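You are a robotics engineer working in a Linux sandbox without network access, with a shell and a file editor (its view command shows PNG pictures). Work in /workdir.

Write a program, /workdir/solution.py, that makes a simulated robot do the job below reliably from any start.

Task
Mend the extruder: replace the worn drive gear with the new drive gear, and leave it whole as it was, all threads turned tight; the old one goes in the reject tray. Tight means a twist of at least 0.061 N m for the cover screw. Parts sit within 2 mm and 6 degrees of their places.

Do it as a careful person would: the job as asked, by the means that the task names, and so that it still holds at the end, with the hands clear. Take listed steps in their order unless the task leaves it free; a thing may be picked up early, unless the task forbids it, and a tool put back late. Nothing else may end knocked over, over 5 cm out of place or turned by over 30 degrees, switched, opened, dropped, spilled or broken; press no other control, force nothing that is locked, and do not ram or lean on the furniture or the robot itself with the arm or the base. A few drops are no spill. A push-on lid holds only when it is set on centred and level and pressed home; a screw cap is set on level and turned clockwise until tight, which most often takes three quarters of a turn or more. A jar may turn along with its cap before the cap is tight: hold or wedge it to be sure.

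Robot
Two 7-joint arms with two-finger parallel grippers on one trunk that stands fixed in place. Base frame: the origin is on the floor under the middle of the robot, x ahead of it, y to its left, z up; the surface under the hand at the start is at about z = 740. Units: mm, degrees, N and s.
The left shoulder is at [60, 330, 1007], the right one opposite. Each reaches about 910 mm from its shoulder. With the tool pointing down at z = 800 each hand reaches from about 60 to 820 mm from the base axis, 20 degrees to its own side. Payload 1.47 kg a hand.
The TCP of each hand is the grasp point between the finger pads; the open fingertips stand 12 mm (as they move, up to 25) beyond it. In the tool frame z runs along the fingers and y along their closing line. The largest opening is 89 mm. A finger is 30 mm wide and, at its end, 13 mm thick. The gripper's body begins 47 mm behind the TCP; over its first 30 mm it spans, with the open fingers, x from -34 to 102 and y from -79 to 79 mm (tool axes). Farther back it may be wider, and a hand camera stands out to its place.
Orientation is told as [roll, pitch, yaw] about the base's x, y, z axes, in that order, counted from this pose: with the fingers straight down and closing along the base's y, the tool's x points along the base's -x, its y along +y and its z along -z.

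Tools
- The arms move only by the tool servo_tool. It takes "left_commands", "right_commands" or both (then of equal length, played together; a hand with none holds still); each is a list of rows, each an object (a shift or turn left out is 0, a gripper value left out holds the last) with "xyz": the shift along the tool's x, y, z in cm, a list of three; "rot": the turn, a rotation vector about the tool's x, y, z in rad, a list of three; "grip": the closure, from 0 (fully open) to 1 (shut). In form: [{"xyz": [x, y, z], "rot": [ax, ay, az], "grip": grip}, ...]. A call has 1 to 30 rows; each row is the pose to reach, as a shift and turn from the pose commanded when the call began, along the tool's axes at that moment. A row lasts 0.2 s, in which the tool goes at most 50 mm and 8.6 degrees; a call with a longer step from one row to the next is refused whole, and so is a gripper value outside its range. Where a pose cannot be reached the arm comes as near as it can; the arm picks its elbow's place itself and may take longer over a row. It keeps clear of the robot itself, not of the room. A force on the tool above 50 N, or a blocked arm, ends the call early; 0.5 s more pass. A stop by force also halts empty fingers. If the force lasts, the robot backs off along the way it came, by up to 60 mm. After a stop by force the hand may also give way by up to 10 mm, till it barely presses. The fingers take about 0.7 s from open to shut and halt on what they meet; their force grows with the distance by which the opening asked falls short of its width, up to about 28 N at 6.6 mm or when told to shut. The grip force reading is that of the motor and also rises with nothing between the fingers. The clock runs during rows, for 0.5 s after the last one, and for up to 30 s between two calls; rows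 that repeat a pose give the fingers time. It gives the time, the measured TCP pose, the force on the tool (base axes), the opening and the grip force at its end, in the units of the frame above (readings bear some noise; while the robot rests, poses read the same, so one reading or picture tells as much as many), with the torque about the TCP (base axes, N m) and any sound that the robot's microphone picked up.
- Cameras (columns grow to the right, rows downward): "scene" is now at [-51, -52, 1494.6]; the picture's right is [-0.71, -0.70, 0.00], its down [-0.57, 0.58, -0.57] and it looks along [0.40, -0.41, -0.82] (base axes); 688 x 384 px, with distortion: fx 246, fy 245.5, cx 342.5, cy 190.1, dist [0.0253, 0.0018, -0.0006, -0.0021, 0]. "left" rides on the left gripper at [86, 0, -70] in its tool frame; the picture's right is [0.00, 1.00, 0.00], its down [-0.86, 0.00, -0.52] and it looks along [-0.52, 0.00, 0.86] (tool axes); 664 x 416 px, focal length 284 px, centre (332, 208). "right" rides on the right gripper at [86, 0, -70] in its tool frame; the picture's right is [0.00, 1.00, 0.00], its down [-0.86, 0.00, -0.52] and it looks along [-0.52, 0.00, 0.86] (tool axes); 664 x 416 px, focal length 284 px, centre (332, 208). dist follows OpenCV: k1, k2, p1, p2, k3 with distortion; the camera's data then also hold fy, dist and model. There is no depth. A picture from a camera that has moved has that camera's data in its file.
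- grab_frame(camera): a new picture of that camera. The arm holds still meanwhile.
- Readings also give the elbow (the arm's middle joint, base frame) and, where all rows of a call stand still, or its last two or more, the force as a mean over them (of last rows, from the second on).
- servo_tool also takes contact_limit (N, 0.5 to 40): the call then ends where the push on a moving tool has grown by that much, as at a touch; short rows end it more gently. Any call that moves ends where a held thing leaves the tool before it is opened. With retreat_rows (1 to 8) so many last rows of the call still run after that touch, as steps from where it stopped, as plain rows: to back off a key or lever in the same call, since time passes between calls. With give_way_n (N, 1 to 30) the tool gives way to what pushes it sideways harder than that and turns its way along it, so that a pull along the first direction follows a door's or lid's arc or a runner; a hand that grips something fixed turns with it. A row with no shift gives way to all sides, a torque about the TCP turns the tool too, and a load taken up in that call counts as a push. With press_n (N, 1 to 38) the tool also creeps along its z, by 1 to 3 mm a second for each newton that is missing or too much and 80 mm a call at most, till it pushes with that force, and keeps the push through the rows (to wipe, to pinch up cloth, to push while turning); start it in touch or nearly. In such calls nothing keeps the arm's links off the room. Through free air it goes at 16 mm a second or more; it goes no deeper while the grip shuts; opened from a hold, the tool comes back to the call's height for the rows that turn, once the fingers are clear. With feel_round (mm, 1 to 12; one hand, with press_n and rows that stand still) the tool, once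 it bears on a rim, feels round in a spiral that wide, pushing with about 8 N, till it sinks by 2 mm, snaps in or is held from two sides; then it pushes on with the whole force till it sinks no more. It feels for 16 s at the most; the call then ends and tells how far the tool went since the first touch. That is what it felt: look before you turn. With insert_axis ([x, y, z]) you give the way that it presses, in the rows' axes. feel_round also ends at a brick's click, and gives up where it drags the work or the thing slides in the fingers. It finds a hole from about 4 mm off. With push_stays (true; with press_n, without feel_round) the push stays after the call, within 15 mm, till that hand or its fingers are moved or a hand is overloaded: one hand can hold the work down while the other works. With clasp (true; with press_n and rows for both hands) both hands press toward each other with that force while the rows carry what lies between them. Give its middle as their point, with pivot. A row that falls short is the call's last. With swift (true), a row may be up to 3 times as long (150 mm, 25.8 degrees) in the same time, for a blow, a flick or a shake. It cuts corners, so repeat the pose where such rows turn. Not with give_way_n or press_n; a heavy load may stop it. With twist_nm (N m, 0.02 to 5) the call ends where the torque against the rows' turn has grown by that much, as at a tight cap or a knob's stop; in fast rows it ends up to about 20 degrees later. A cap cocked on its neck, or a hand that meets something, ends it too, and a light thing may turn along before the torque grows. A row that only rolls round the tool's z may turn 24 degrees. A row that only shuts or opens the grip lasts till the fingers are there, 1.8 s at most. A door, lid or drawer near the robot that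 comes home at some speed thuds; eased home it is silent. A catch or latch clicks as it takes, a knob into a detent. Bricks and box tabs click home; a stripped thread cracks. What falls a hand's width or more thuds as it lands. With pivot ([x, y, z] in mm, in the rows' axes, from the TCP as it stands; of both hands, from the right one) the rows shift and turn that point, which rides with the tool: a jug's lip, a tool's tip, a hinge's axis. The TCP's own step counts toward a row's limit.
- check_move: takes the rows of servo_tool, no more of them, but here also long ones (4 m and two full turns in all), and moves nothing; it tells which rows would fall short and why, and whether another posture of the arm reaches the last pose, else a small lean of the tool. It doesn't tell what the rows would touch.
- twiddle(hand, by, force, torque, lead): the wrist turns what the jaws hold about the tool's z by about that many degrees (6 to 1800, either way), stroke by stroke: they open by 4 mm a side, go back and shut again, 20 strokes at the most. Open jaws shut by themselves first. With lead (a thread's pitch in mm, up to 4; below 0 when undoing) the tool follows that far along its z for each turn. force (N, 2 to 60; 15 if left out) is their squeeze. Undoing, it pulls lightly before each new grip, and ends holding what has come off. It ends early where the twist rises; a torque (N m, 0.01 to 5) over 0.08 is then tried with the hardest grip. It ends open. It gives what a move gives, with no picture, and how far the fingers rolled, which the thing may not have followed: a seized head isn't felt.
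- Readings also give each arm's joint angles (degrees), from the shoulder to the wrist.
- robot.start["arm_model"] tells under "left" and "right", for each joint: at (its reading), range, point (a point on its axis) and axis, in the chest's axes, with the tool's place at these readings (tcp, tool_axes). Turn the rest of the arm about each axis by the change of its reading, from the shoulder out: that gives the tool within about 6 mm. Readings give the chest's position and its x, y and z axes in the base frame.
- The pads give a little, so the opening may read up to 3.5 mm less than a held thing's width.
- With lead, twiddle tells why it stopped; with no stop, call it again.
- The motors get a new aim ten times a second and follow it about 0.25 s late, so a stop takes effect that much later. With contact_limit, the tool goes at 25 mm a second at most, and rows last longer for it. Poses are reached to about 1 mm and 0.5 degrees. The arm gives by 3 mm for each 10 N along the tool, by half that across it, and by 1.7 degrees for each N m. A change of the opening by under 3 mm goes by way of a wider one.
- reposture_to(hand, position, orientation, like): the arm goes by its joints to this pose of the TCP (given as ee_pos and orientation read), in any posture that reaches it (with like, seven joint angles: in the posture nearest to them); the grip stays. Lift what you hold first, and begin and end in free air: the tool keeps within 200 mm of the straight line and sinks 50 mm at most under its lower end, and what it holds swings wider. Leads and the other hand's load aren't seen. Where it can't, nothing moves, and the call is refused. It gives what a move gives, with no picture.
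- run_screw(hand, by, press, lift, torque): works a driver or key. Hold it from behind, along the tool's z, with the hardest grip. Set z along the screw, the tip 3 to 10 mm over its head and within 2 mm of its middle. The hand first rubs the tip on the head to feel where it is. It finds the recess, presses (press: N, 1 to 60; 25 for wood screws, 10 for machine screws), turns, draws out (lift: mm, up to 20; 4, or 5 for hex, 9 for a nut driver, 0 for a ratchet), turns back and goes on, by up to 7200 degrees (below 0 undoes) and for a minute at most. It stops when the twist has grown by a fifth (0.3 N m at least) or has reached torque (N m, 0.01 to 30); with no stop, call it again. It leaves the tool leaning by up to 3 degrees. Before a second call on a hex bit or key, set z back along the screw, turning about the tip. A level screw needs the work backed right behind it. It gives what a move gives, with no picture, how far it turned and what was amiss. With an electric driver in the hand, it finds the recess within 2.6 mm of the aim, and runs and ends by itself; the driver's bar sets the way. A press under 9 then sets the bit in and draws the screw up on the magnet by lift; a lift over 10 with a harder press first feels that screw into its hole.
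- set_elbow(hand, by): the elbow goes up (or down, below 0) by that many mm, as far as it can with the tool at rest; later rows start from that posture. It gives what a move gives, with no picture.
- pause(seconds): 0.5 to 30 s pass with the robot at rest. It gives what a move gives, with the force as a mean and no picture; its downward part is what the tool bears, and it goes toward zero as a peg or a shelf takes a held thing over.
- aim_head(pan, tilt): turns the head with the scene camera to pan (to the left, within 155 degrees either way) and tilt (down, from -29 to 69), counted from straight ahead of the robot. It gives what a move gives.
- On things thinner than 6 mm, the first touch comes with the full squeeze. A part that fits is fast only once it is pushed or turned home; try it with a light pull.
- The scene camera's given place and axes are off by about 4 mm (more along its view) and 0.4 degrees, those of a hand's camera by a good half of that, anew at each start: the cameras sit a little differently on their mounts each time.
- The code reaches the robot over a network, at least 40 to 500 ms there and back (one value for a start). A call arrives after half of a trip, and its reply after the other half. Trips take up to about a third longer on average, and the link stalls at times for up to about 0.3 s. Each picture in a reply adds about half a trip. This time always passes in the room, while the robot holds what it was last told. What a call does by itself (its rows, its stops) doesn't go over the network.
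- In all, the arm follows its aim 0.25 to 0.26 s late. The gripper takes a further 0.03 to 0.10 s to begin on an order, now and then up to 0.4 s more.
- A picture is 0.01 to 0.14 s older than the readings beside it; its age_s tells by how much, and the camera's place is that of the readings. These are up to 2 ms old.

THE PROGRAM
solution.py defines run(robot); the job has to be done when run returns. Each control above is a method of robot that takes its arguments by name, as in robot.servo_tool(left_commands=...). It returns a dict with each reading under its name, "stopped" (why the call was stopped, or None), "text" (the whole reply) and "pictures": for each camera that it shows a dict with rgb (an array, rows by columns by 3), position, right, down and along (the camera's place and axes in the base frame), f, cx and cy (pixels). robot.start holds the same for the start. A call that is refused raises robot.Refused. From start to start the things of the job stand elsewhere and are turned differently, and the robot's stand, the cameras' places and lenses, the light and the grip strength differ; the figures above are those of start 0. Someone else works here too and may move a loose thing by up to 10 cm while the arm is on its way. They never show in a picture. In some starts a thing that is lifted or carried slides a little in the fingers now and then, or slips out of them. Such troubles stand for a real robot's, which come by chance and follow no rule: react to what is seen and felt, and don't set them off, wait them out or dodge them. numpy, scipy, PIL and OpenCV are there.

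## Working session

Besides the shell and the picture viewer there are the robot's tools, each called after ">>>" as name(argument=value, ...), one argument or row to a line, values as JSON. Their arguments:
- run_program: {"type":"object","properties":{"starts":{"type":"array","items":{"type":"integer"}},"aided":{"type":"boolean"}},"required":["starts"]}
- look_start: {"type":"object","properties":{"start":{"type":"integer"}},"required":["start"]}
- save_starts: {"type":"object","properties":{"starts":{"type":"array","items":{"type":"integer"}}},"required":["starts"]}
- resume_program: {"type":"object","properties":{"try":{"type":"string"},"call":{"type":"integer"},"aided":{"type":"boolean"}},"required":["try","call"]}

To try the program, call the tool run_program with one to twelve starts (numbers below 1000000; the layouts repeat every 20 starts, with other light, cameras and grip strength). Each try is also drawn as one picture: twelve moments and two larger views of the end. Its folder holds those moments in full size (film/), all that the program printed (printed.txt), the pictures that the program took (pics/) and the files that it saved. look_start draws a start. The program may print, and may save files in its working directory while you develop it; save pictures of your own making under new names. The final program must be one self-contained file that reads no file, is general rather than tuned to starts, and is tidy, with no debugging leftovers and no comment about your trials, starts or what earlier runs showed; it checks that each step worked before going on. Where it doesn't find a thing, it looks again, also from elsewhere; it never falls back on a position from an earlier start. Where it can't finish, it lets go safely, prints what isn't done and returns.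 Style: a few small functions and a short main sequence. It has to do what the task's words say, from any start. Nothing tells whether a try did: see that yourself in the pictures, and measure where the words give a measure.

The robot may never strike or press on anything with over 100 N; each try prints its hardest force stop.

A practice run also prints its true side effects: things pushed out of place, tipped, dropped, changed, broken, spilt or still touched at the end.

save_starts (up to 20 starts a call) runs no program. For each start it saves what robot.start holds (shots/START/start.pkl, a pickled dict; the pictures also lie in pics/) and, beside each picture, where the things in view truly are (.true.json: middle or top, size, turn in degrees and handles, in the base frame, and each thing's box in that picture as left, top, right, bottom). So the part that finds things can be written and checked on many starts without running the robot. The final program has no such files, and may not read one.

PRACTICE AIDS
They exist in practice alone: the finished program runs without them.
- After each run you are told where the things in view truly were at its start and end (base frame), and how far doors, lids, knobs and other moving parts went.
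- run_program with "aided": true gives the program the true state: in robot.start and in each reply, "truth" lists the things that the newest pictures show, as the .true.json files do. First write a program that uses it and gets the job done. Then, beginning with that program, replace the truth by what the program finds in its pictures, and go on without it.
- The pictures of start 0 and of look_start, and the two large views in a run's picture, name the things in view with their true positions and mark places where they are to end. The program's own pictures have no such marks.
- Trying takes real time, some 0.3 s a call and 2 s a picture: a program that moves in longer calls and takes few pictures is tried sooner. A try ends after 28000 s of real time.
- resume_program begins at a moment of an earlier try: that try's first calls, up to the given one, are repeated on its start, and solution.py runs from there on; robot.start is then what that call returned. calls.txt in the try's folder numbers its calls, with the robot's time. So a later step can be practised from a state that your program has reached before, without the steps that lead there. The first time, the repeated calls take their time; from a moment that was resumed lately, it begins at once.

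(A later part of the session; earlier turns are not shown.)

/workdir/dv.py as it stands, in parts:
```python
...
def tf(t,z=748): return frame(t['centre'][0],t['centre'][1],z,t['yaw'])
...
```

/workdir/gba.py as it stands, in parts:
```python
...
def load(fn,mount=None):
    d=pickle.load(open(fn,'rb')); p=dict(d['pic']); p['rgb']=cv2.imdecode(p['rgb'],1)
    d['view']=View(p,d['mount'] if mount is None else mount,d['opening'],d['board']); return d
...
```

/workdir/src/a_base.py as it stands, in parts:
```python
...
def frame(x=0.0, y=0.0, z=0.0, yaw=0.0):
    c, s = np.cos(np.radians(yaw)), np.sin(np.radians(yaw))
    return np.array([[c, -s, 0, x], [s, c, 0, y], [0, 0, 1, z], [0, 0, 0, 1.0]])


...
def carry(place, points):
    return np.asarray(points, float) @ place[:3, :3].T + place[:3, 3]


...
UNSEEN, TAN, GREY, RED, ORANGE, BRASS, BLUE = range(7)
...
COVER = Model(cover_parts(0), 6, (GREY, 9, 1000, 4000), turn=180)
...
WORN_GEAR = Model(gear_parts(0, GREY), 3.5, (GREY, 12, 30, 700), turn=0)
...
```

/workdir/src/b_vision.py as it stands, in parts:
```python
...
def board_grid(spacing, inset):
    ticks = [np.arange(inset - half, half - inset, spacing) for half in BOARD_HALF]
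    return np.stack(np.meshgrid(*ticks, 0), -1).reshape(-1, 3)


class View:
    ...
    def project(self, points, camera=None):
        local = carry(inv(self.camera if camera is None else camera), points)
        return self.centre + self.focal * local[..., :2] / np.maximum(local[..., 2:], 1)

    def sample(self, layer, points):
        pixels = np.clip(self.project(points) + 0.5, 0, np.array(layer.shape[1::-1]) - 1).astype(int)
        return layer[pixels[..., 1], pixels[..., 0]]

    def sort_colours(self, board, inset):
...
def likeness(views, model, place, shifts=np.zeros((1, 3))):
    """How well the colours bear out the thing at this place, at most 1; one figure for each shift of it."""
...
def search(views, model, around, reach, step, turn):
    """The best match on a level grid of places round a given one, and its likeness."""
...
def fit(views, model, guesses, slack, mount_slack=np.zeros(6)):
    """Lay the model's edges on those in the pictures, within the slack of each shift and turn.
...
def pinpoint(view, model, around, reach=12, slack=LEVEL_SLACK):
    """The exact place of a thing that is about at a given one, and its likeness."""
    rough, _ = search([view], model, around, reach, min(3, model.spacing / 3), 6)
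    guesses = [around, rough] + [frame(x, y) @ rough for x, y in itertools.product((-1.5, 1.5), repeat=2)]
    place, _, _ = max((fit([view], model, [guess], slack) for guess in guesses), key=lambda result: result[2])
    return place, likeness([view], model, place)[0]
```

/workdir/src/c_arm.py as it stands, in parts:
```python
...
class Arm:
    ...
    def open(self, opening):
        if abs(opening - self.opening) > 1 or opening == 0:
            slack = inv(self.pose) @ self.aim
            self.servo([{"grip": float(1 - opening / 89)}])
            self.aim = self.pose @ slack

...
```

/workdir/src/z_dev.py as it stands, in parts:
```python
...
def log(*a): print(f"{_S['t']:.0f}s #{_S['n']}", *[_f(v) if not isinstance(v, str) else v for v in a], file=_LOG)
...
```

```bash
cd /workdir && for s in 14 18 15; do ./L 026_start$s "== lift" | sed -n '/feel/,/track cover/p' | grep -v "> {"; done; ./L 026_start14 "== press" 12; tail -4 runs/026_start14/calls.txt;  for s in 9 10 11 12 15 17; do echo $s; ./L 026_start$s "== mount" | grep "line_up\|seat_load\|feel_round\|twiddle\|feel ->" | sed 's/: it sank.*//; s/F \[[^]]*\]//' | tail -n +2| awk '/line_up/ {print $0; next} /seat_load/ {printf "%s\n",$0; next} /feel_round/ {print; next} /feel ->/ {printf "  %s %s %s\n",$3,$5,$0 ~ /xx/; next} {print}' | tr '\n' ';' | sed 's/[0-9]*s #[0-9]* //g' | cut -c1-900; echo; done
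```

```text
253s #53 feel -> 0.00 [435.2 -59.5 845.7 11.9 0. ] [435.3 -60.7 844.6 11.8 -0.1]
257s #56 look_past cover -> ( [-0.4 6.5 24.5 90. -0.4])
264s #61 look_past cover -> ( [-0.7 6.7 25.1 90. 0.3])
268s #63 feel -> 8.96 [442.5 89.5 767.7 12.3 0. ] [442.8 89.9 776.6 12.4 -0.1]
274s #68 track cover -> 0.57 [436.4 87.8 748.2 -78.] T[437, 88, 755]-77.0/6
293s #78 feel -> 0.00 [432.7 -60.7 839. 191.4 30. ] [432.5 -61.7 838.6 191.2 29.9]
306s #87 look_past worn gear -> ( [ 0.4 2.9 34.4 -90. 30.6])
306s #87 track tray -> 5.75 [ 269. -126. 748.2 23.5] T[269, -127, 759]24.0/0
310s #89 feel -> 5.20 [ 271.8 -127.2 781. 156.8 30. ] [ 272.4 -127.7 786.2 156.9 30. ]
316s #94 ===== mount_new_gear
324s #97 swing -> None right [328.4 109.8 908.2 111.4 30. ] [ 3. -7. 43. 110. 35. 66. -78.] [ 2. 7. 50. 128. 36. 37. -87.]
324s #98 track new gear -> 2.89 [327.4 115.5 748.2 0.] T[326, 115, 755]67.0/0
329s #102 spot new gear -> True [319.8 170.3 748.2 0.] T[318, 169, 755]7.0/0
329s #102 track new gear -> 53.87 [319.4 168.8 748.2 0.] T[318, 169, 755]7.0/0
340s #105 swing -> None right [ 330. -480. 1085. -30. 0.] [-29. -33. -0. 127. 0. 85. 1.] [-29. -33. 0. 127. -0. 86. 1.]
345s #107 swing -> None left [429.7 -61.3 908.2 -46.6 0. ] [47. 4. 0. 92. 0. 83. 0.] [ 34. 17. 13. 106. -5. 58. 3.]
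345s #108 track extruder -> 2.27 [427.8 -62.2 748.2 -78.4] T[429, -62, 786]-78.0/0
353s #111 swing -> None left [427.8 -62.2 908.2 223.1 40. ] [ 36. 4. -6. 99. 38. 90. -111.] [ 36. 24. -4. 101. 42. 73. -125.]
353s #112 track extruder -> 3.52 [429.1 -59.4 748.2 -78.1] T[429, -62, 786]-78.0/0
363s #115 swing -> None left [429.1 -59.4 908.2 43.5 40. ] [ 57. 4. 6. 99. -38. 90. 111.] [ 56. 23. 7. 102. -42. 74. 125.]
363s #116 track extruder -> 5.22 [430.8 -64. 748.2 -78.4] T[429, -62, 786]-78.0/0
370s #119 swing -> None left [430.8 -64. 908.2 108.3 0. ] [ 47. 4. 0. 92. 0. 83. 155.] [ 45. 17. 2. 106. -1. 58. 156.]
370s #120 track extruder -> 2.37 [432.1 -62.7 748.2 -77.8] T[429, -62, 786]-78.0/0
370s #120 calibrate -> None left [-1.95, -1.49, -0.49, -0.03, 0, 0.33] [430. -61.9 747.5 -78.5] T[429, -62, 786]-78.0/0
382s #123 swing -> None left [320.9 169.1 907.5 191.4 22. ] [ 1. -19. 17. 115. 16. 103. -152.] [ 5. -13. 17. 139. 16. 73. -155.]
382s #124 track new gear -> 0.78 [318.9 168.2 747.5 0.] T[318, 169, 755]7.0/0
386s #128 track new gear -> 0.29 [319. 168.4 747.5 0.] T[318, 169, 755]7.0/0
390s #130 feel -> 0.00 [320.5 168.5 784. 191.4 22. ] [320.7 168.6 782.9 191.4 22. ]
394s #133 look_past new gear -> ( [ -0.3 1.5 36.7 -90. 22.5])
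399s #136 look_past new gear -> ( [ 0. 1.7 37. 270. 23.1])
399s #136 track extruder -> 0.64 [429.7 -62.2 747.5 -78.2] T[429, -62, 786]-78.0/0
404s #140 look_past new gear -> ( [ -0.2 1.7 37.2 270. 24.3])
404s #140 track extruder -> 1.22 [430.1 -61.6 747.5 -78.8] T[429, -62, 786]-78.0/0
410s #144 line_up new gear -> [431.7 -61.1 840.7 191.2 24.3]
412s #145 feel -> 12.23 [431.7 -61.1 839.7 191.2 24.3] [431.3 -60.5 852. 191.2 24.3]
417s #147 seat_load -> -1.27
423s #151 ===== press_gear_home
432s #154 swing -> None left [430.9 -61.4 907.5 11.2 30. ] [ 53. 1. 4. 103. -30. 67. 78.] [ 27. 12. 29. 120. -48. 47. 99.]
432s #155 track extruder -> 0.15 [430. -61.5 747.5 -78.8] T[429, -62, 786]-78.0/0
437s #159 track extruder -> 0.53 [429.5 -61.4 747.5 -78.7] T[429, -62, 786]-78.0/0
441s #160 feel -> 4.01 [430.8 -61.3 844. 11.2 30. ] [430.8 -62.1 848. 10.9 30.2]
446s #163 feel -> 3.81 [430.8 -61.3 844. 11.2 30. ] [430.5 -61.5 847.8 11. 29.8]
449s #165 ===== refit_cover
451s #166 SNAG the left arm was stopped: it fell short
451s #167 END real 747.65
296s #71 feel -> 0.00 [441.5 62.9 845.2 5.8 0. ] [441.3 63.1 845.7 5.6 0. ]
300s #74 look_past cover -> ( [ 0. 6.3 26.1 90. -0. ])
309s #81 look_past cover -> ( [-0.1 6.3 26.3 90. -0. ])
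313s #83 feel -> 10.70 [499.6 221.9 767.1 6. 0. ] [500. 221.1 777.8 6.1 -0. ]
319s #88 track cover -> 1.68 [494.8 220.3 747.6 -83.6] T[496, 220, 755]-84.0/5
338s #100 feel -> 0.00 [426.7 61.6 837. 5.5 38. ] [426.9 61.8 836.6 5.4 37.9]
356s #113 look_past worn gear -> ( [ 0.1 -9.3 32.8 90. 39.1])
356s #113 track tray -> 5.25 [ 538.4 -143.3 747.7 -86.8] T[539, -144, 759]-87.0/0
360s #115 feel -> 5.23 [ 529.2 -144. 779. 4.7 38. ] [ 528.8 -143.9 784.2 4.8 38. ]
366s #120 ===== mount_new_gear
377s #123 swing -> None left [418. 170. 907.7 185.5 30. ] [ -28. 9. 49. 90. 7. 111. -151.] [ -24. 16. 45. 112. 2. 83. -153.]
377s #124 track new gear -> 3.31 [413.3 166.9 747.7 0.] T[414, 166, 755]-91.0/0
381s #128 track new gear -> 0.57 [413.8 167.2 747.7 0.] T[414, 166, 755]-91.0/0
387s #131 feel -> 0.00 [416.3 167.1 782.5 185.5 30. ] [415.9 166.8 782.7 185.8 29.9]
390s #134 look_past new gear -> ( [ 0. 2.7 35.3 -90. 30.7])
394s #137 look_past new gear -> ( [ -0. 3. 35.5 -90. 30.9])
394s #137 track extruder -> 0.83 [436. 62.1 747.7 -84.1] T[436, 62, 786]-84.0/0
399s #141 look_past new gear -> ( [ 0.1 2.6 35.4 270. 31.7])
399s #141 track extruder -> 0.71 [436.1 61.9 747.7 -83.6] T[436, 62, 786]-84.0/0
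402s #143 line_up new gear -> [438.7 62.1 839.1 186.4 31.7]
404s #144 feel -> 12.69 [438.7 62.1 838.1 186.4 31.7] [439.3 62.5 850.8 186.6 32. ]
406s #145 seat_load -> -0.01
412s #149 ===== press_gear_home
421s #152 swing -> None left [436.9 62. 907.7 6.4 30. ] [ 37. -19. 7. 125. -25. 56. 61.] [ 29. -7. 13. 142. -43. 31. 83.]
421s #153 track extruder -> 1.72 [435.7 62.5 747.7 -84.6] T[436, 62, 786]-84.0/0
426s #157 track extruder -> 0.50 [436. 62.4 747.7 -84.7] T[436, 62, 786]-84.0/0
431s #158 feel -> 3.65 [436.5 62.6 844.2 5.4 30. ] [436.8 63.1 847.9 5.3 30. ]
435s #161 feel -> 3.55 [436.5 62.6 844.2 5.4 30. ] [436. 63.7 847.8 5.6 29.9]
438s #163 ===== refit_cover
444s #166 swing -> None left [500.8 221. 907.7 6.4 0. ] [ 14. -5. -0. 103. -0. 82. 20.] [ 18. 1. -4. 126. 0. 53. 20.]
444s #167 track cover -> 0.30 [494.6 220.4 747.6 -83.5] T[496, 220, 755]-84.0/5
259s #57 feel -> 0.00 [473.3 72.5 845.4 25. 0. ] [473.3 73.7 844.4 25. -0.1]
263s #60 look_past cover -> ( [ 0.1 6.8 25.2 90.1 0.7])
271s #65 look_past cover -> ( [ 0.1 6.8 24.9 90.1 -0. ])
275s #67 feel -> 5.20 [ 504.8 -215.2 767.4 24.7 0. ] [ 505.7 -214.8 772.6 24.9 -0.1]
281s #72 track cover -> 0.87 [ 499.7 -217.2 747.9 -65.8] T[501, -217, 752]-65.0/0
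304s #85 feel -> 0.00 [469.5 70.8 840.5 205. 22. ] [469.8 71.6 840.4 205.4 22. ]
317s #94 look_past worn gear -> ( [ -0. 2. 36.5 -90. 22.1])
317s #94 track tray -> 3.60 [380. -76.4 747.9 54.5] T[380, -77, 759]-125.0/0
321s #96 feel -> 5.26 [381.5 -76.9 782.5 163.6 22. ] [382. -78.8 787.7 163.5 21.9]
327s #101 ===== mount_new_gear
336s #104 swing -> None right [454.9 -66. 907.9 -15. 45. ] [ 8. -22. 35. 129. -34. 49. 77.] [ -6. -4. 51. 139. -67. 39. 114.]
336s #105 track new gear -> 1.44 [463.4 -67.4 747.9 0.] T[462, -67, 755]133.0/0
341s #109 track new gear -> 0.53 [462.9 -67.5 747.9 0.] T[462, -67, 755]133.0/0
345s #111 feel -> 0.00 [453.9 -64.9 780.2 -15. 45. ] [453.9 -65.1 780.9 -14.9 45.1]
348s #114 look_past new gear -> ( [-0.2 -9.3 32.7 90. 44.4])
354s #117 look_past new gear -> ( [-0.2 -9.1 32.8 90. 44.4])
354s #117 track extruder -> 0.24 [467.8 70.1 747.9 -65.] T[467, 70, 786]-65.0/0
359s #121 look_past new gear -> ( [-0.1 -9.3 33. 90. 44. ])
359s #121 track extruder -> 0.52 [467.8 70.4 747.9 -65.2] T[467, 70, 786]-65.0/0
363s #124 line_up new gear -> [459.3 66.6 836.9 24.8 44. ]
366s #125 feel -> 2.33 [459.3 66.6 835.9 24.8 44. ] [459.8 66.6 838.2 24.4 43.8]
366s #125 seat_load -> 1.33
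372s #129 ===== press_gear_home
377s #132 swing -> None right [468.5 70.8 907.9 24.8 30. ] [ 21. -2. 27. 111. -14. 44. 31.] [ 14. 12. 32. 124. -45. 23. 58.]
377s #133 track extruder -> 0.24 [467.8 70.5 747.9 -65.1] T[467, 70, 786]-65.0/0
382s #137 track extruder -> 0.68 [467.4 70.1 747.9 -65.] T[467, 70, 786]-65.0/0
386s #138 feel -> 4.16 [468.5 70.9 844.5 24.9 30. ] [468.3 68.8 848.6 24.9 30. ]
390s #141 feel -> 3.46 [468.5 70.9 844.5 24.9 30. ] [468.2 70. 847.9 24.9 30. ]
393s #143 ===== refit_cover
401s #146 swing -> None right [ 505.2 -214.7 907.9 24.2 0. ] [ 14. -4. -0. 102. 0. 82. -10.] [ 14. 2. 1. 124. 0. 53. -10.]
401s #147 track cover -> 0.45 [ 499.9 -217.4 747.9 -66.1] T[501, -217, 752]-65.0/0
410s #154 feel -> 0.00 [ 505.4 -215. 773.4 23.9 0. ] [ 505. -214.9 773.1 23.8 -0.1]
414s #157 look_past cover -> ( [-0.3 5.8 25.1 90. -0.1])
420s #160 look_past cover -> ( [-0.3 5.7 25.4 90. 0.4])
420s #160 track extruder -> 0.86 [468.1 69.8 747.9 -65.] T[467, 70, 786]-65.0/0
425s #164 look_past cover -> ( [-0.2 5.8 25.9 89.9 0.5])
425s #164 track extruder -> 0.61 [468.5 70.2 747.9 -65.] T[467, 70, 786]-65.0/0
428s #166 line_up cover -> [473.6 72.8 845.8 25. 0.5]
431s #167 feel -> 1.20 [473.6 72.8 844.8 25. 0.5] [473.7 72.3 846. 24.7 0.4]
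431s #167 seat_load -> 0.20
435s #170 ===== tighten_screw
441s #173 swing -> None right [487.5 79.1 907.9 25. 0. ] [ 68. 5. -26. 92. 2. 83. 17.] [ 61. 28. -21. 91. 11. 63. 12.]
441s #174 track extruder -> 0.50 [468.6 70.1 747.9 -65.2] T[467, 70, 786]-65.0/0
446s #178 track extruder -> 1.11 [468.2 69.9 747.9 -65.9] T[467, 70, 786]-65.0/0
452s #181 feel -> 3.75 [487.6 78.9 850.7 24.8 0. ] [487.5 79.7 854.5 24.6 -0.1]
513s #183 > twiddle {'by': 1800} right [486.4, 79.1, 857.9] F [-0.2, 1.1, 0.1] w 14.70 rolled 1070.0 el -145 
579s #184 > twiddle {'by': 1800} right [486.5, 79, 856.3] F [-0.2, 0.8, -0.7] w 13.60 rolled 1070.0 el -171 
604s #185 > twiddle {'by': 1800} right [486.7, 79.4, 855.1] F [0.2, 0.1, -0.1] w 13.60 rolled 2.0 el -210 the twist at the wrist rose to the torque asked for
609s #188 feel -> 3.17 [487.2 79.5 855. 21.9 -0.4] [488.6 79. 858.2 21.9 -0.5]
612s #191 track extruder -> 0.53 [468.9 70.2 747.9 -65.1] T[468, 70, 786]-65.0/0
612s #191 END real 1041.79
423s #151 ===== press_gear_home
432s #154 swing -> None left [430.9 -61.4 907.5 11.2 30. ] [ 53. 1. 4. 103. -30. 67. 78.] [ 27. 12. 29. 120. -48. 47. 99.]
432s #155 track extruder -> 0.15 [430. -61.5 747.5 -78.8] T[429, -62, 786]-78.0/0
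437s #159 track extruder -> 0.53 [429.5 -61.4 747.5 -78.7] T[429, -62, 786]-78.0/0
441s #160 > {'cl': 3} left [430.4, -62.2, 848.2] F [-0.5, 0.8, 0.8] w 0.00 el 240 15 (left hand): touch
441s #160 feel -> 4.01 [430.8 -61.3 844. 11.2 30. ] [430.8 -62.1 848. 10.9 30.2]
443s #161 > {'press_n': 12} left [430.4, -62.4, 848.1] F [-3.2, 3.7, 11.8] w 0.00 el 240 
446s #163 > {'cl': 2.5} left [430.1, -61.6, 848] F [0.9, -0.4, 0.4] w 0.00 el 242 5 (left hand): touch
446s #163 feel -> 3.81 [430.8 -61.3 844. 11.2 30. ] [430.5 -61.5 847.8 11. 29.8]
449s #165 ===== refit_cover
451s #166 SNAG the left arm was stopped: it fell short
451s #167 END real 747.65
164 447.5 s servo_tool
165 449.0 s servo_tool
166 451.2 s servo_tool
167 451.4 s grab_frame
9
line_up new gear -> [526.7 44.7 835.8 18.3 45.7];  feel 2.40 0;seat_load -> 1.40;  feel 3.38 0;  feel 3.38 0;  feel 0.00 0;line_up cover -> [542.8 50.6 845.1 18.4 -0.1];  feel 5.51 0;seat_load -> -0.09;  feel 3.48 0;> twiddle {'by': 1800} right [556.1, 53.7, 857.2]  w 14.40 rolled 1060.0 el -156 ;> twiddle {'by': 1800} right [556.9, 54.2, 855.3]  w 13.40 rolled 1070.0 el -169 ;> twiddle {'by': 1800} right [556.9, 54.3, 855.3]  w 13.40 rolled 22.0 el -209 the twist at the wrist rose to the torque asked for;  feel 3.07 0;

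10
line_up new gear -> [490.8 152.7 840.2 176.5 21.6];  feel 2.46 0;seat_load -> 1.46;  feel 4.40 0;  feel 3.80 0;  feel 0.00 0;line_up cover -> [496.4 152.5 844.8 -3.9 0.7];  feel 5.62 0;seat_load -> 0.02;  feel 3.89 0;> twiddle {'by': 1800} left [511.3, 152, 857.3]  w 14.30 rolled 1070.0 el 304 ;> twiddle {'by': 1800} left [511.7, 152, 855.7]  w 13.50 rolled 1090.0 el 317 ;> twiddle {'by': 1800} left [511.8, 152, 855.4]  w 13.50 rolled 32.0 el 295 the twist at the wrist rose to the torque asked for;  feel 3.14 0;

11
line_up new gear -> [497.7 22. 836.5 50.9 45.1];  feel 12.76 0;> {'press_n': 10, 'feel_round': 3} left [497.6, 22.5, 836.9]  w 16.00 heard snap el 200 6 (left hand);seat_load -> 0.06;  feel 3.07 0;  feel 3.07 0;  feel 0.00 0;line_up cover -> [508.3 34. 847.6 50.6 -0.2];  feel 5.88 0;seat_load -> 0.08;  feel 3.33 0;> twiddle {'by': 1800} left [516.3, 46, 858.1]  w 13.30 rolled 1080.0 el 312 ;> twiddle {'by': 1800} left [516.9, 46.3, 855.5]  w 13.30 rolled 1080.0 el 316 ;> twiddle {'by': 1800} left [517, 45.9, 855.5]  w 13.30 rolled 12.0 el 272 the twist at the wrist rose to the torque asked for;  feel 2.88 0;

12
line_up new gear -> [459.6 53.9 835.8 -6.7 44.8];  feel 13.06 0;seat_load -> 0.86;  feel 3.85 0;  feel 3.85 0;  feel 0.00 0;line_up cover -> [475.8 52.5 844.6 -6.7 -0.1];  feel 6.07 0;seat_load -> 0.07;  feel 3.71 0;> twiddle {'by': 1800} left [489.1, 51.3, 858.3]  w 14.20 rolled 1080.0 el 291 ;> twiddle {'by': 1800} left [489.6, 51.3, 856.1]  w 13.60 rolled 1090.0 el 299 ;> twiddle {'by': 1800} left [489.6, 51.3, 855.8]  w 13.60 rolled 212.0 el 299 the twist at the wrist rose to the torque asked for;  feel 2.26 0;

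15
line_up new gear -> [459.3 66.6 836.9 24.8 44. ];  feel 2.33 0;seat_load -> 1.33;  feel 4.16 0;  feel 3.46 0;  feel 0.00 0;line_up cover -> [473.6 72.8 845.8 25. 0.5];  feel 1.20 0;seat_load -> 0.20;  feel 3.75 0;> twiddle {'by': 1800} right [486.4, 79.1, 857.9]  w 14.70 rolled 1070.0 el -145 ;> twiddle {'by': 1800} right [486.5, 79, 856.3]  w 13.60 rolled 1070.0 el -171 ;> twiddle {'by': 1800} right [486.7, 79.4, 855.1]  w 13.60 rolled 2.0 el -210 the twist at the wrist rose to the torque asked for;  feel 3.17 0;

17
line_up new gear -> [468.3 107.3 838.5 194. 29. ];  feel 1.37 0;seat_load -> 0.37;  feel 3.40 0;  feel 3.40 0;  feel 0.00 0;line_up cover -> [472.4 108.8 845.2 13.9 0.1];  feel 1.35 0;seat_load -> 0.35;  feel 3.50 0;> twiddle {'by': 1800} right [487.3, 111.4, 857.9]  w 14.40 rolled 1050.0 el -145 ;> twiddle {'by': 1800} right [487.4, 111.8, 855.4]  w 13.50 rolled 1070.0 el -157 ;> twiddle {'by': 1800} right [487.5, 111.6, 855.2]  w 14.10 rolled 84.0 el -179 the twist at the wrist rose to the torque asked for;  feel 3.03 0;
```

```bash
cd /workdir && cat > solution.py <<'E'
def run(robot):
    print(robot.start["text"][:900]); print(list(robot.start))
E
```

```text
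(no output)
```

>>> resume_program(
  try="026_start19",
  call=11,
  aided=true,
)

```text
start 19: the program ran to its end; ended at 22 s after 0 calls; force stops 0; side effects: none; picture: runs/027_start19/film.png
truly, at the start (base frame, mm): extruder middle [508.0, 144.0, 786.0], turned -129.0 degrees; extruder cover middle [509.0, 143.0, 824.0], turned -129.0 degrees; new drive gear middle [344.0, 225.0, 755.0], turned -176.0 degrees; cover screw middle [524.0, 130.0, 823.0], turned -129.0 degrees; reject top [346.0, 93.0, 752.0], turned 141.0 degrees; hex screwdriver middle [378.0, -124.0, 809.0], turned -92.0 degrees; extruder kit board middle [446.0, 64.0, 770.0], turned -92.0 degrees; reject tray middle [346.0, 93.0, 759.0], turned 141.0 degrees; extruder leaflet middle [769.0, 125.0, 873.0], turned -101.0 degrees
truly, at the end (base frame, mm): extruder middle [508.0, 144.0, 786.0], turned -129.0 degrees; extruder cover middle [509.0, 143.0, 824.0], turned -129.0 degrees; new drive gear middle [344.0, 225.0, 755.0], turned -176.0 degrees; cover screw middle [524.0, 130.0, 823.0], turned -129.0 degrees; reject top [346.0, 93.0, 752.0], turned 141.0 degrees; hex screwdriver middle [378.0, -124.0, 809.0], turned -92.0 degrees; reject tray middle [346.0, 93.0, 759.0], turned 141.0 degrees; extruder kit board middle [446.0, 64.0, 770.0], turned -92.0 degrees; extruder leaflet middle [769.0, 125.0, 873.0], turned -101.0 degrees
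t: 22.1
left_ee_pos: [330.0, 319.9, 1085.2]
left_orientation: [-0.2, 0.0, 170.1]
left_contact_force: [0.3, 0.2, 0.1]
left_mean force: [0.22, 0.16, -0.03]
left_moment: [0.0, 0.01, 0.0]
left_width: 88.9
left_finger_force: 0.0
left_joint angles: [0.9, -40.5, 0.9, 132.1, 0.4, 88.4, -8.3]
left_elbow: [-88.0, 332.8, 1264.2]
right_ee_pos: [408.1, 34.0, 1081.7]
right_orientation: [-0.1, 0.1, -133.2]
right_contact_force: [-0.5, 0.0, -0.5]
right_mean force: [-0.62, -0.42, 0.06]
right_moment: [-0.02, 0.01, -0.03]
right_width: 88.7
right_finger_force: 0.0
right_joint angles: [37.3, 5.0, 9.5, 92.3, -0.7, 82.7, 0.0]
right_elbow: [116.6, -276.6, 1291.8]
right joints allow a turn about the tool's z of: [170.0, -170.0]
chest position: [0.0, 0.1, 1006.9]
chest axes: [[1.0, 0.0, 0.0], [0.0, 1.0, 0.0], [0.0, 0.0, 1.0]]
head pan, tilt: [19.1, 56.5]
['stopped', 'text', 't', 'left_ee_pos', 'left_orientation', 'left_contact_force', 'left_mean force', 'left_moment', 'left_width', 'left_finger_force', 'left_joint angles', 'left_elbow', 'right_ee_pos', 'right_orientation', 'right_contact_force', 'right_mean force', 'right_moment', 'right_width', 'right_finger_force', 'right_joint angles', 'right_elbow', "right joints allow a turn about the tool's z of", 'chest position', 'chest axes', 'head pan, tilt', 'truth', 'pictures', 'arm_model']
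```

```bash
cd /workdir && cat > v3.py <<'E'
exec(open('gba.py').read().split("if __name__")[0])
def tones(v):
    r,g,b=np.log(cv2.GaussianBlur(v.image,(0,0),.7)+8).transpose(2,0,1); return np.dstack([r-g,g-b,(r+g+b)/3])
for f in sorted(glob.glob('runs/02[56]*/*_scrap_worn_gear.pkl')):
    d=load(f); v=d['view']; T=tones(v); c=np.array(d['truth']['worn drive gear']['centre'],float)
    grid=carry(d['board'],board_grid(4,15)); ok=v.sample(v.colours,grid)==TAN; ref=np.median(v.sample(T,grid)[ok],0)
    P,_=pinpoint(v,WORN_GEAR,frame(c[0],c[1],752),4)
    ring=carry(P,[[5.3*np.cos(a),5.3*np.sin(a),15] for a in np.arange(0,6.28,.3)])
    E=d['places']['extruder']; pl=carry(E,[[x,y,12] for x in(-50,-40,40,50) for y in(-40,0,40)]); okp=v.sample(v.colours,pl)==GREY
    print(f[5:16],'board',ref,'gear',np.median(v.sample(T,ring),0)-ref,np.bincount(v.sample(v.colours,ring),minlength=5),'plate',np.median(v.sample(T,pl)[okp],0)-ref if okp.any() else '')
E
python v3.py
```

```text
025_start0/ board [0.11 0.15 4.98] gear [-0.01 -0.02 -0.08] [ 0 21  0  0  0] plate 
025_start1/ board [0.09 0.13 4.89] gear [ 0.   -0.02 -0.37] [ 0 21  0  0  0] plate [-0.09 -0.17 -0.66]
025_start2/ board [0.03 0.13 4.77] gear [ 0.   -0.02 -0.16] [ 0 21  0  0  0] plate [-0.08 -0.16 -0.7 ]
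025_start3/ board [0.06 0.11 5.13] gear [-0.01 -0.02 -0.24] [ 0 21  0  0  0] plate 
025_start4/ board [0.09 0.17 4.47] gear [-0.02 -0.03 -0.1 ] [ 0 21  0  0  0] plate [-0.11 -0.18 -0.52]
025_start5/ board [0.08 0.16 4.77] gear [-0.01 -0.03 -0.24] [ 0 21  0  0  0] plate [-0.11 -0.18 -0.56]
025_start7/ board [0.13 0.13 4.61] gear [-0.01 -0.03 -0.2 ] [ 0 21  0  0  0] plate [-0.1  -0.19 -0.43]
025_start8/ board [0.08 0.13 4.88] gear [-0.01 -0.02 -0.19] [ 0 21  0  0  0] plate [-0.09 -0.17 -0.59]
026_start10 board [0.08 0.13 4.88] gear [-0.02 -0.04  0.09] [ 0 21  0  0  0] plate 
026_start11 board [0.09 0.13 4.68] gear [-0.01 -0.03 -0.08] [ 0 21  0  0  0] plate [-0.1  -0.18 -0.65]
026_start12 board [0.05 0.1  4.89] gear [ 0.01  0.03 -0.01] [ 0 21  0  0  0] plate [-0.08 -0.16 -0.64]
026_start14 board [0.06 0.12 4.8 ] gear [-0.01 -0.03 -0.07] [ 0 21  0  0  0] plate [-0.09 -0.17 -0.62]
026_start15 board [0.1  0.16 4.81] gear [-0.02 -0.03 -0.14] [ 0 21  0  0  0] plate [-0.1  -0.17 -0.61]
026_start17 board [0.06 0.14 4.98] gear [-0.02 -0.03 -0.19] [ 0 21  0  0  0] plate [-0.1  -0.19 -0.57]
026_start18 board [0.12 0.18 4.68] gear [-0.04 -0.05  0.03] [ 0 17  4  0  0] plate [-0.12 -0.21 -0.84]
026_start6/ board [0.04 0.09 4.91] gear [-0.   -0.03 -0.13] [ 0 21  0  0  0] plate [-0.09 -0.17 -0.69]
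026_start9/ board [0.13 0.18 4.72] gear [-0.02 -0.03  0.03] [ 0 21  0  0  0] plate [-0.11 -0.18 -0.59]
```

```bash
cd /workdir && cat > v4.py <<'E'
exec(open('gba.py').read().split("if __name__")[0])
def pin(view,model,around,slack):
    rough,_=search([view],model,around,12,2,6)
    gs=[around,rough]+[frame(x,y)@rough for x,y in itertools.product((-1.5,1.5),repeat=2)]
    return max((fit([view],model,[g],slack) for g in gs),key=lambda r:r[2])
for s in ('025_start3','026_start14','026_start18','026_start15','026_start9','026_start17'):
  prev=None;k=0
  for f in sorted(glob.glob(f'runs/{s}/*_track.pkl')):
    d=load(f); st=d['stack']
    if not(st[1]=='lift_cover' or ('refit_cover' in st and 'close_in' in st)): continue
    k+=1
    if k>3: break
    v=d['view']; t=d['truth']['extruder cover']; A=d['places']['cover'] if prev is None else prev
    P,_,sup=pin(v,COVER,A,(3,3,2,4,0,3)); prev=P
    print(f[5:],carry(P,[0,1.5,4.5])-t['centre'],f"tilt {np.degrees(P[2,1]):.1f} true {t['tilt']} sup {sup:.2f} like {likeness([v],COVER,P)[0]:.2f}")
E
python v4.py
```

```text
025_start3/083_track.pkl [ 0.78 -0.58 -1.36] tilt -1.9 true 7 sup 0.88 like 0.95
026_start14/068_track.pkl [ 1.01  0.17 -1.41] tilt -1.0 true 6 sup 0.93 like 0.95
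026_start18/088_track.pkl [ 0.35  0.54 -1.38] tilt -4.7 true 5 sup 0.98 like 0.91
026_start18/167_track.pkl [ 0.14  0.62 -1.18] tilt -5.3 true 5 sup 0.97 like 0.94
026_start18/171_track.pkl [-0.19  0.48 -0.55] tilt -5.1 true 5 sup 0.93 like 0.91
026_start15/072_track.pkl [-0.17  0.32 -0.67] tilt 0.1 true 0 sup 0.97 like 0.95
026_start15/147_track.pkl [-0.11  0.01 -0.61] tilt -1.4 true 0 sup 0.94 like 0.92
026_start15/151_track.pkl [ 0.04  0.25 -0.19] tilt -0.7 true 0 sup 0.91 like 0.94
026_start9/084_track.pkl [-0.38  0.48  1.14] tilt -0.3 true 0 sup 0.94 like 0.94
026_start9/158_track.pkl [-0.68 -0.   -0.26] tilt -1.4 true 0 sup 0.94 like 0.95
026_start9/162_track.pkl [-1.46  0.01 -0.23] tilt -0.3 true 0 sup 0.82 like 0.94
026_start17/066_track.pkl [-0.1   1.53  0.94] tilt -1.1 true 0 sup 0.96 like 0.94
026_start17/157_track.pkl [0.96 1.09 1.85] tilt 0.1 true 0 sup 0.98 like 0.95
026_start17/161_track.pkl [0.6  0.91 0.99] tilt -0.1 true 0 sup 0.92 like 0.97
```

```bash
cd /workdir && cat > v5.py <<'E'
exec(open('gba.py').read().split("if __name__")[0])
def ortho(v,B,z=748,s=1.3):
    xs,ys=np.meshgrid(np.arange(170,-170,-1/s),np.arange(360,-360,-1/s),indexing='ij')
    u=v.project(carry(B,np.stack([xs,ys,0*xs],-1))).astype(np.float32)
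    return cv2.remap(v.image,u,None,cv2.INTER_CUBIC).clip(0,255).astype(np.uint8)
ims=[]
for s,k in (('025_start3',0),('026_start14',0),('026_start18',0),('026_start6',0)):
    fs=sorted(glob.glob(f'runs/{s}/*_lookouts.pkl')); d=load(fs[k]); e=load(sorted(glob.glob(f'runs/{s}/*_scrap*.pkl'))[0])
    B=tf(e['truth']['extruder kit board'])@frame(yaw=90); im=ortho(d['view'],B)
    c=carry(inv(B),np.array(e['truth']['extruder cover']['centre'],float)); print(c)
    cv2.circle(im,(int((360-c[1])*1.3),int((170-c[0])*1.3)),45,(0,255,0),1); ims.append(im)
cv2.imwrite('/tmp/a.png',np.vstack([np.hstack(ims[:2]),np.hstack(ims[2:])])[...,::-1])
E
python v5.py
```

```text
[-60. 156.   7.]
[ 55.41 195.06   7.  ]
[ 56.73 165.26   7.  ]
[-91.39 -19.2    4.  ]
```

View /tmp/a.png

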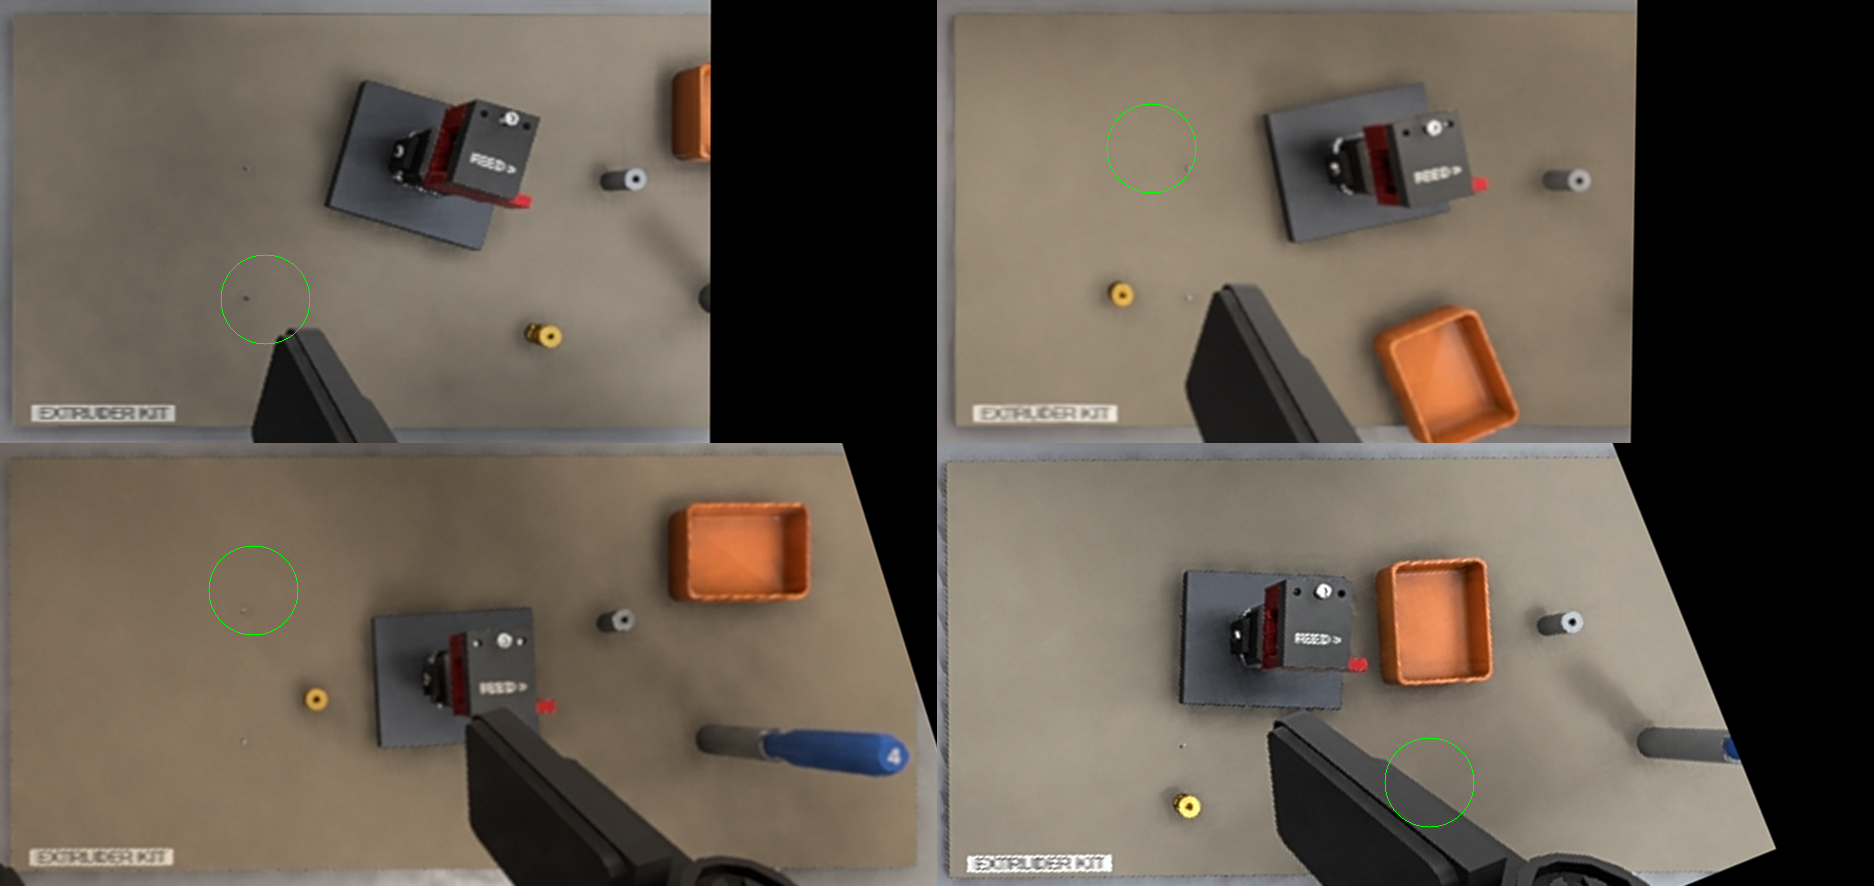

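```bash
cd /workdir && cat > v6.py <<'E'
exec(open('gba.py').read().split("if __name__")[0])
for r in sorted(glob.glob('runs/02[56]*')):
    out=[]
    for f in sorted(glob.glob(r+'/*_lookouts.pkl'))[:2]:
        d=load(f); v=d['view']; t=d['truth'].get('extruder kit board')
        if not t: continue
        B=tf(t)@frame(yaw=90); v.sort_colours(B,15)
        odd=np.abs(cv2.GaussianBlur(v.lighter,(0,0),.5)-cv2.medianBlur(v.lighter,5)) if 0 else np.abs(v.lighter-cv2.GaussianBlur(v.lighter,(0,0),2.5))
        tan=cv2.erode((v.colours==TAN).astype(np.uint8),np.ones((15,15)))
        g=carry(B,board_grid(1,25)); ok=v.sample(tan,g)>0; gl=board_grid(1,25)
        far=np.min([norm(gl[:,:2]-p,axis=1) for p in ([40,170],[-60,170])],0)
        o=v.sample(odd,g); s=f"bg {np.percentile(o[ok&(far>15)],99.9):.3f}" if (ok&(far>15)).any() else ''
        for p in ([40,170],[-60,170]):
            m=(norm(gl[:,:2]-p,axis=1)<9)&(v.sample(v.free,g)>0)
            s+=f" {o[m].max():.2f}" if m.sum()>200 else ' -'
        out.append(s)
    print(r[5:],' | '.join(out))
E
python v6.py
```

```text
025_start0 bg 0.044 0.11 - | bg 0.024 0.16 0.18
025_start1 bg 0.029 0.14 0.13 | bg 0.020 0.14 0.17
025_start2 bg 0.024 0.13 0.09 | bg 0.019 0.12 0.14
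025_start3 bg 0.041 0.12 0.23 | bg 0.031 0.27 0.26
025_start4 bg 0.024 0.19 0.11 | bg 0.020 0.18 0.15
025_start5 bg 0.027 0.11 0.17 | bg 0.028 0.24 0.11
025_start6 
025_start7 bg 0.029 0.24 0.15 | bg 0.023 - -
025_start8 bg 0.024 0.19 0.15 | bg 0.021 0.19 0.13
025_start9 bg 0.036 0.06 0.10 | bg 0.027 0.21 0.25
026_start10 bg 0.026 0.25 0.24 | bg 0.025 0.29 0.16
026_start11 bg 0.032 0.14 0.07 | bg 0.020 0.09 0.09
026_start12 bg 0.027 0.11 0.08 | bg 0.025 0.10 0.10
026_start13 bg 0.029 0.13 0.12 | bg 0.025 0.61 0.27
026_start14 bg 0.028 0.06 - | bg 0.020 0.28 0.35
026_start15 bg 0.026 0.06 0.27 | bg 0.023 0.18 0.33
026_start16 
026_start17 bg 0.026 0.19 0.17 | bg 0.023 0.54 0.40
026_start18 bg 0.034 0.07 0.09 | bg 0.022 0.20 0.11
026_start19 bg 0.021 0.08 0.15 | bg 0.021 0.31 0.17
026_start6 bg 0.036 0.53 0.19 | bg 0.032 0.15 0.15
026_start9 bg 0.029 0.12 0.11 | bg 0.026 0.35 0.28
```

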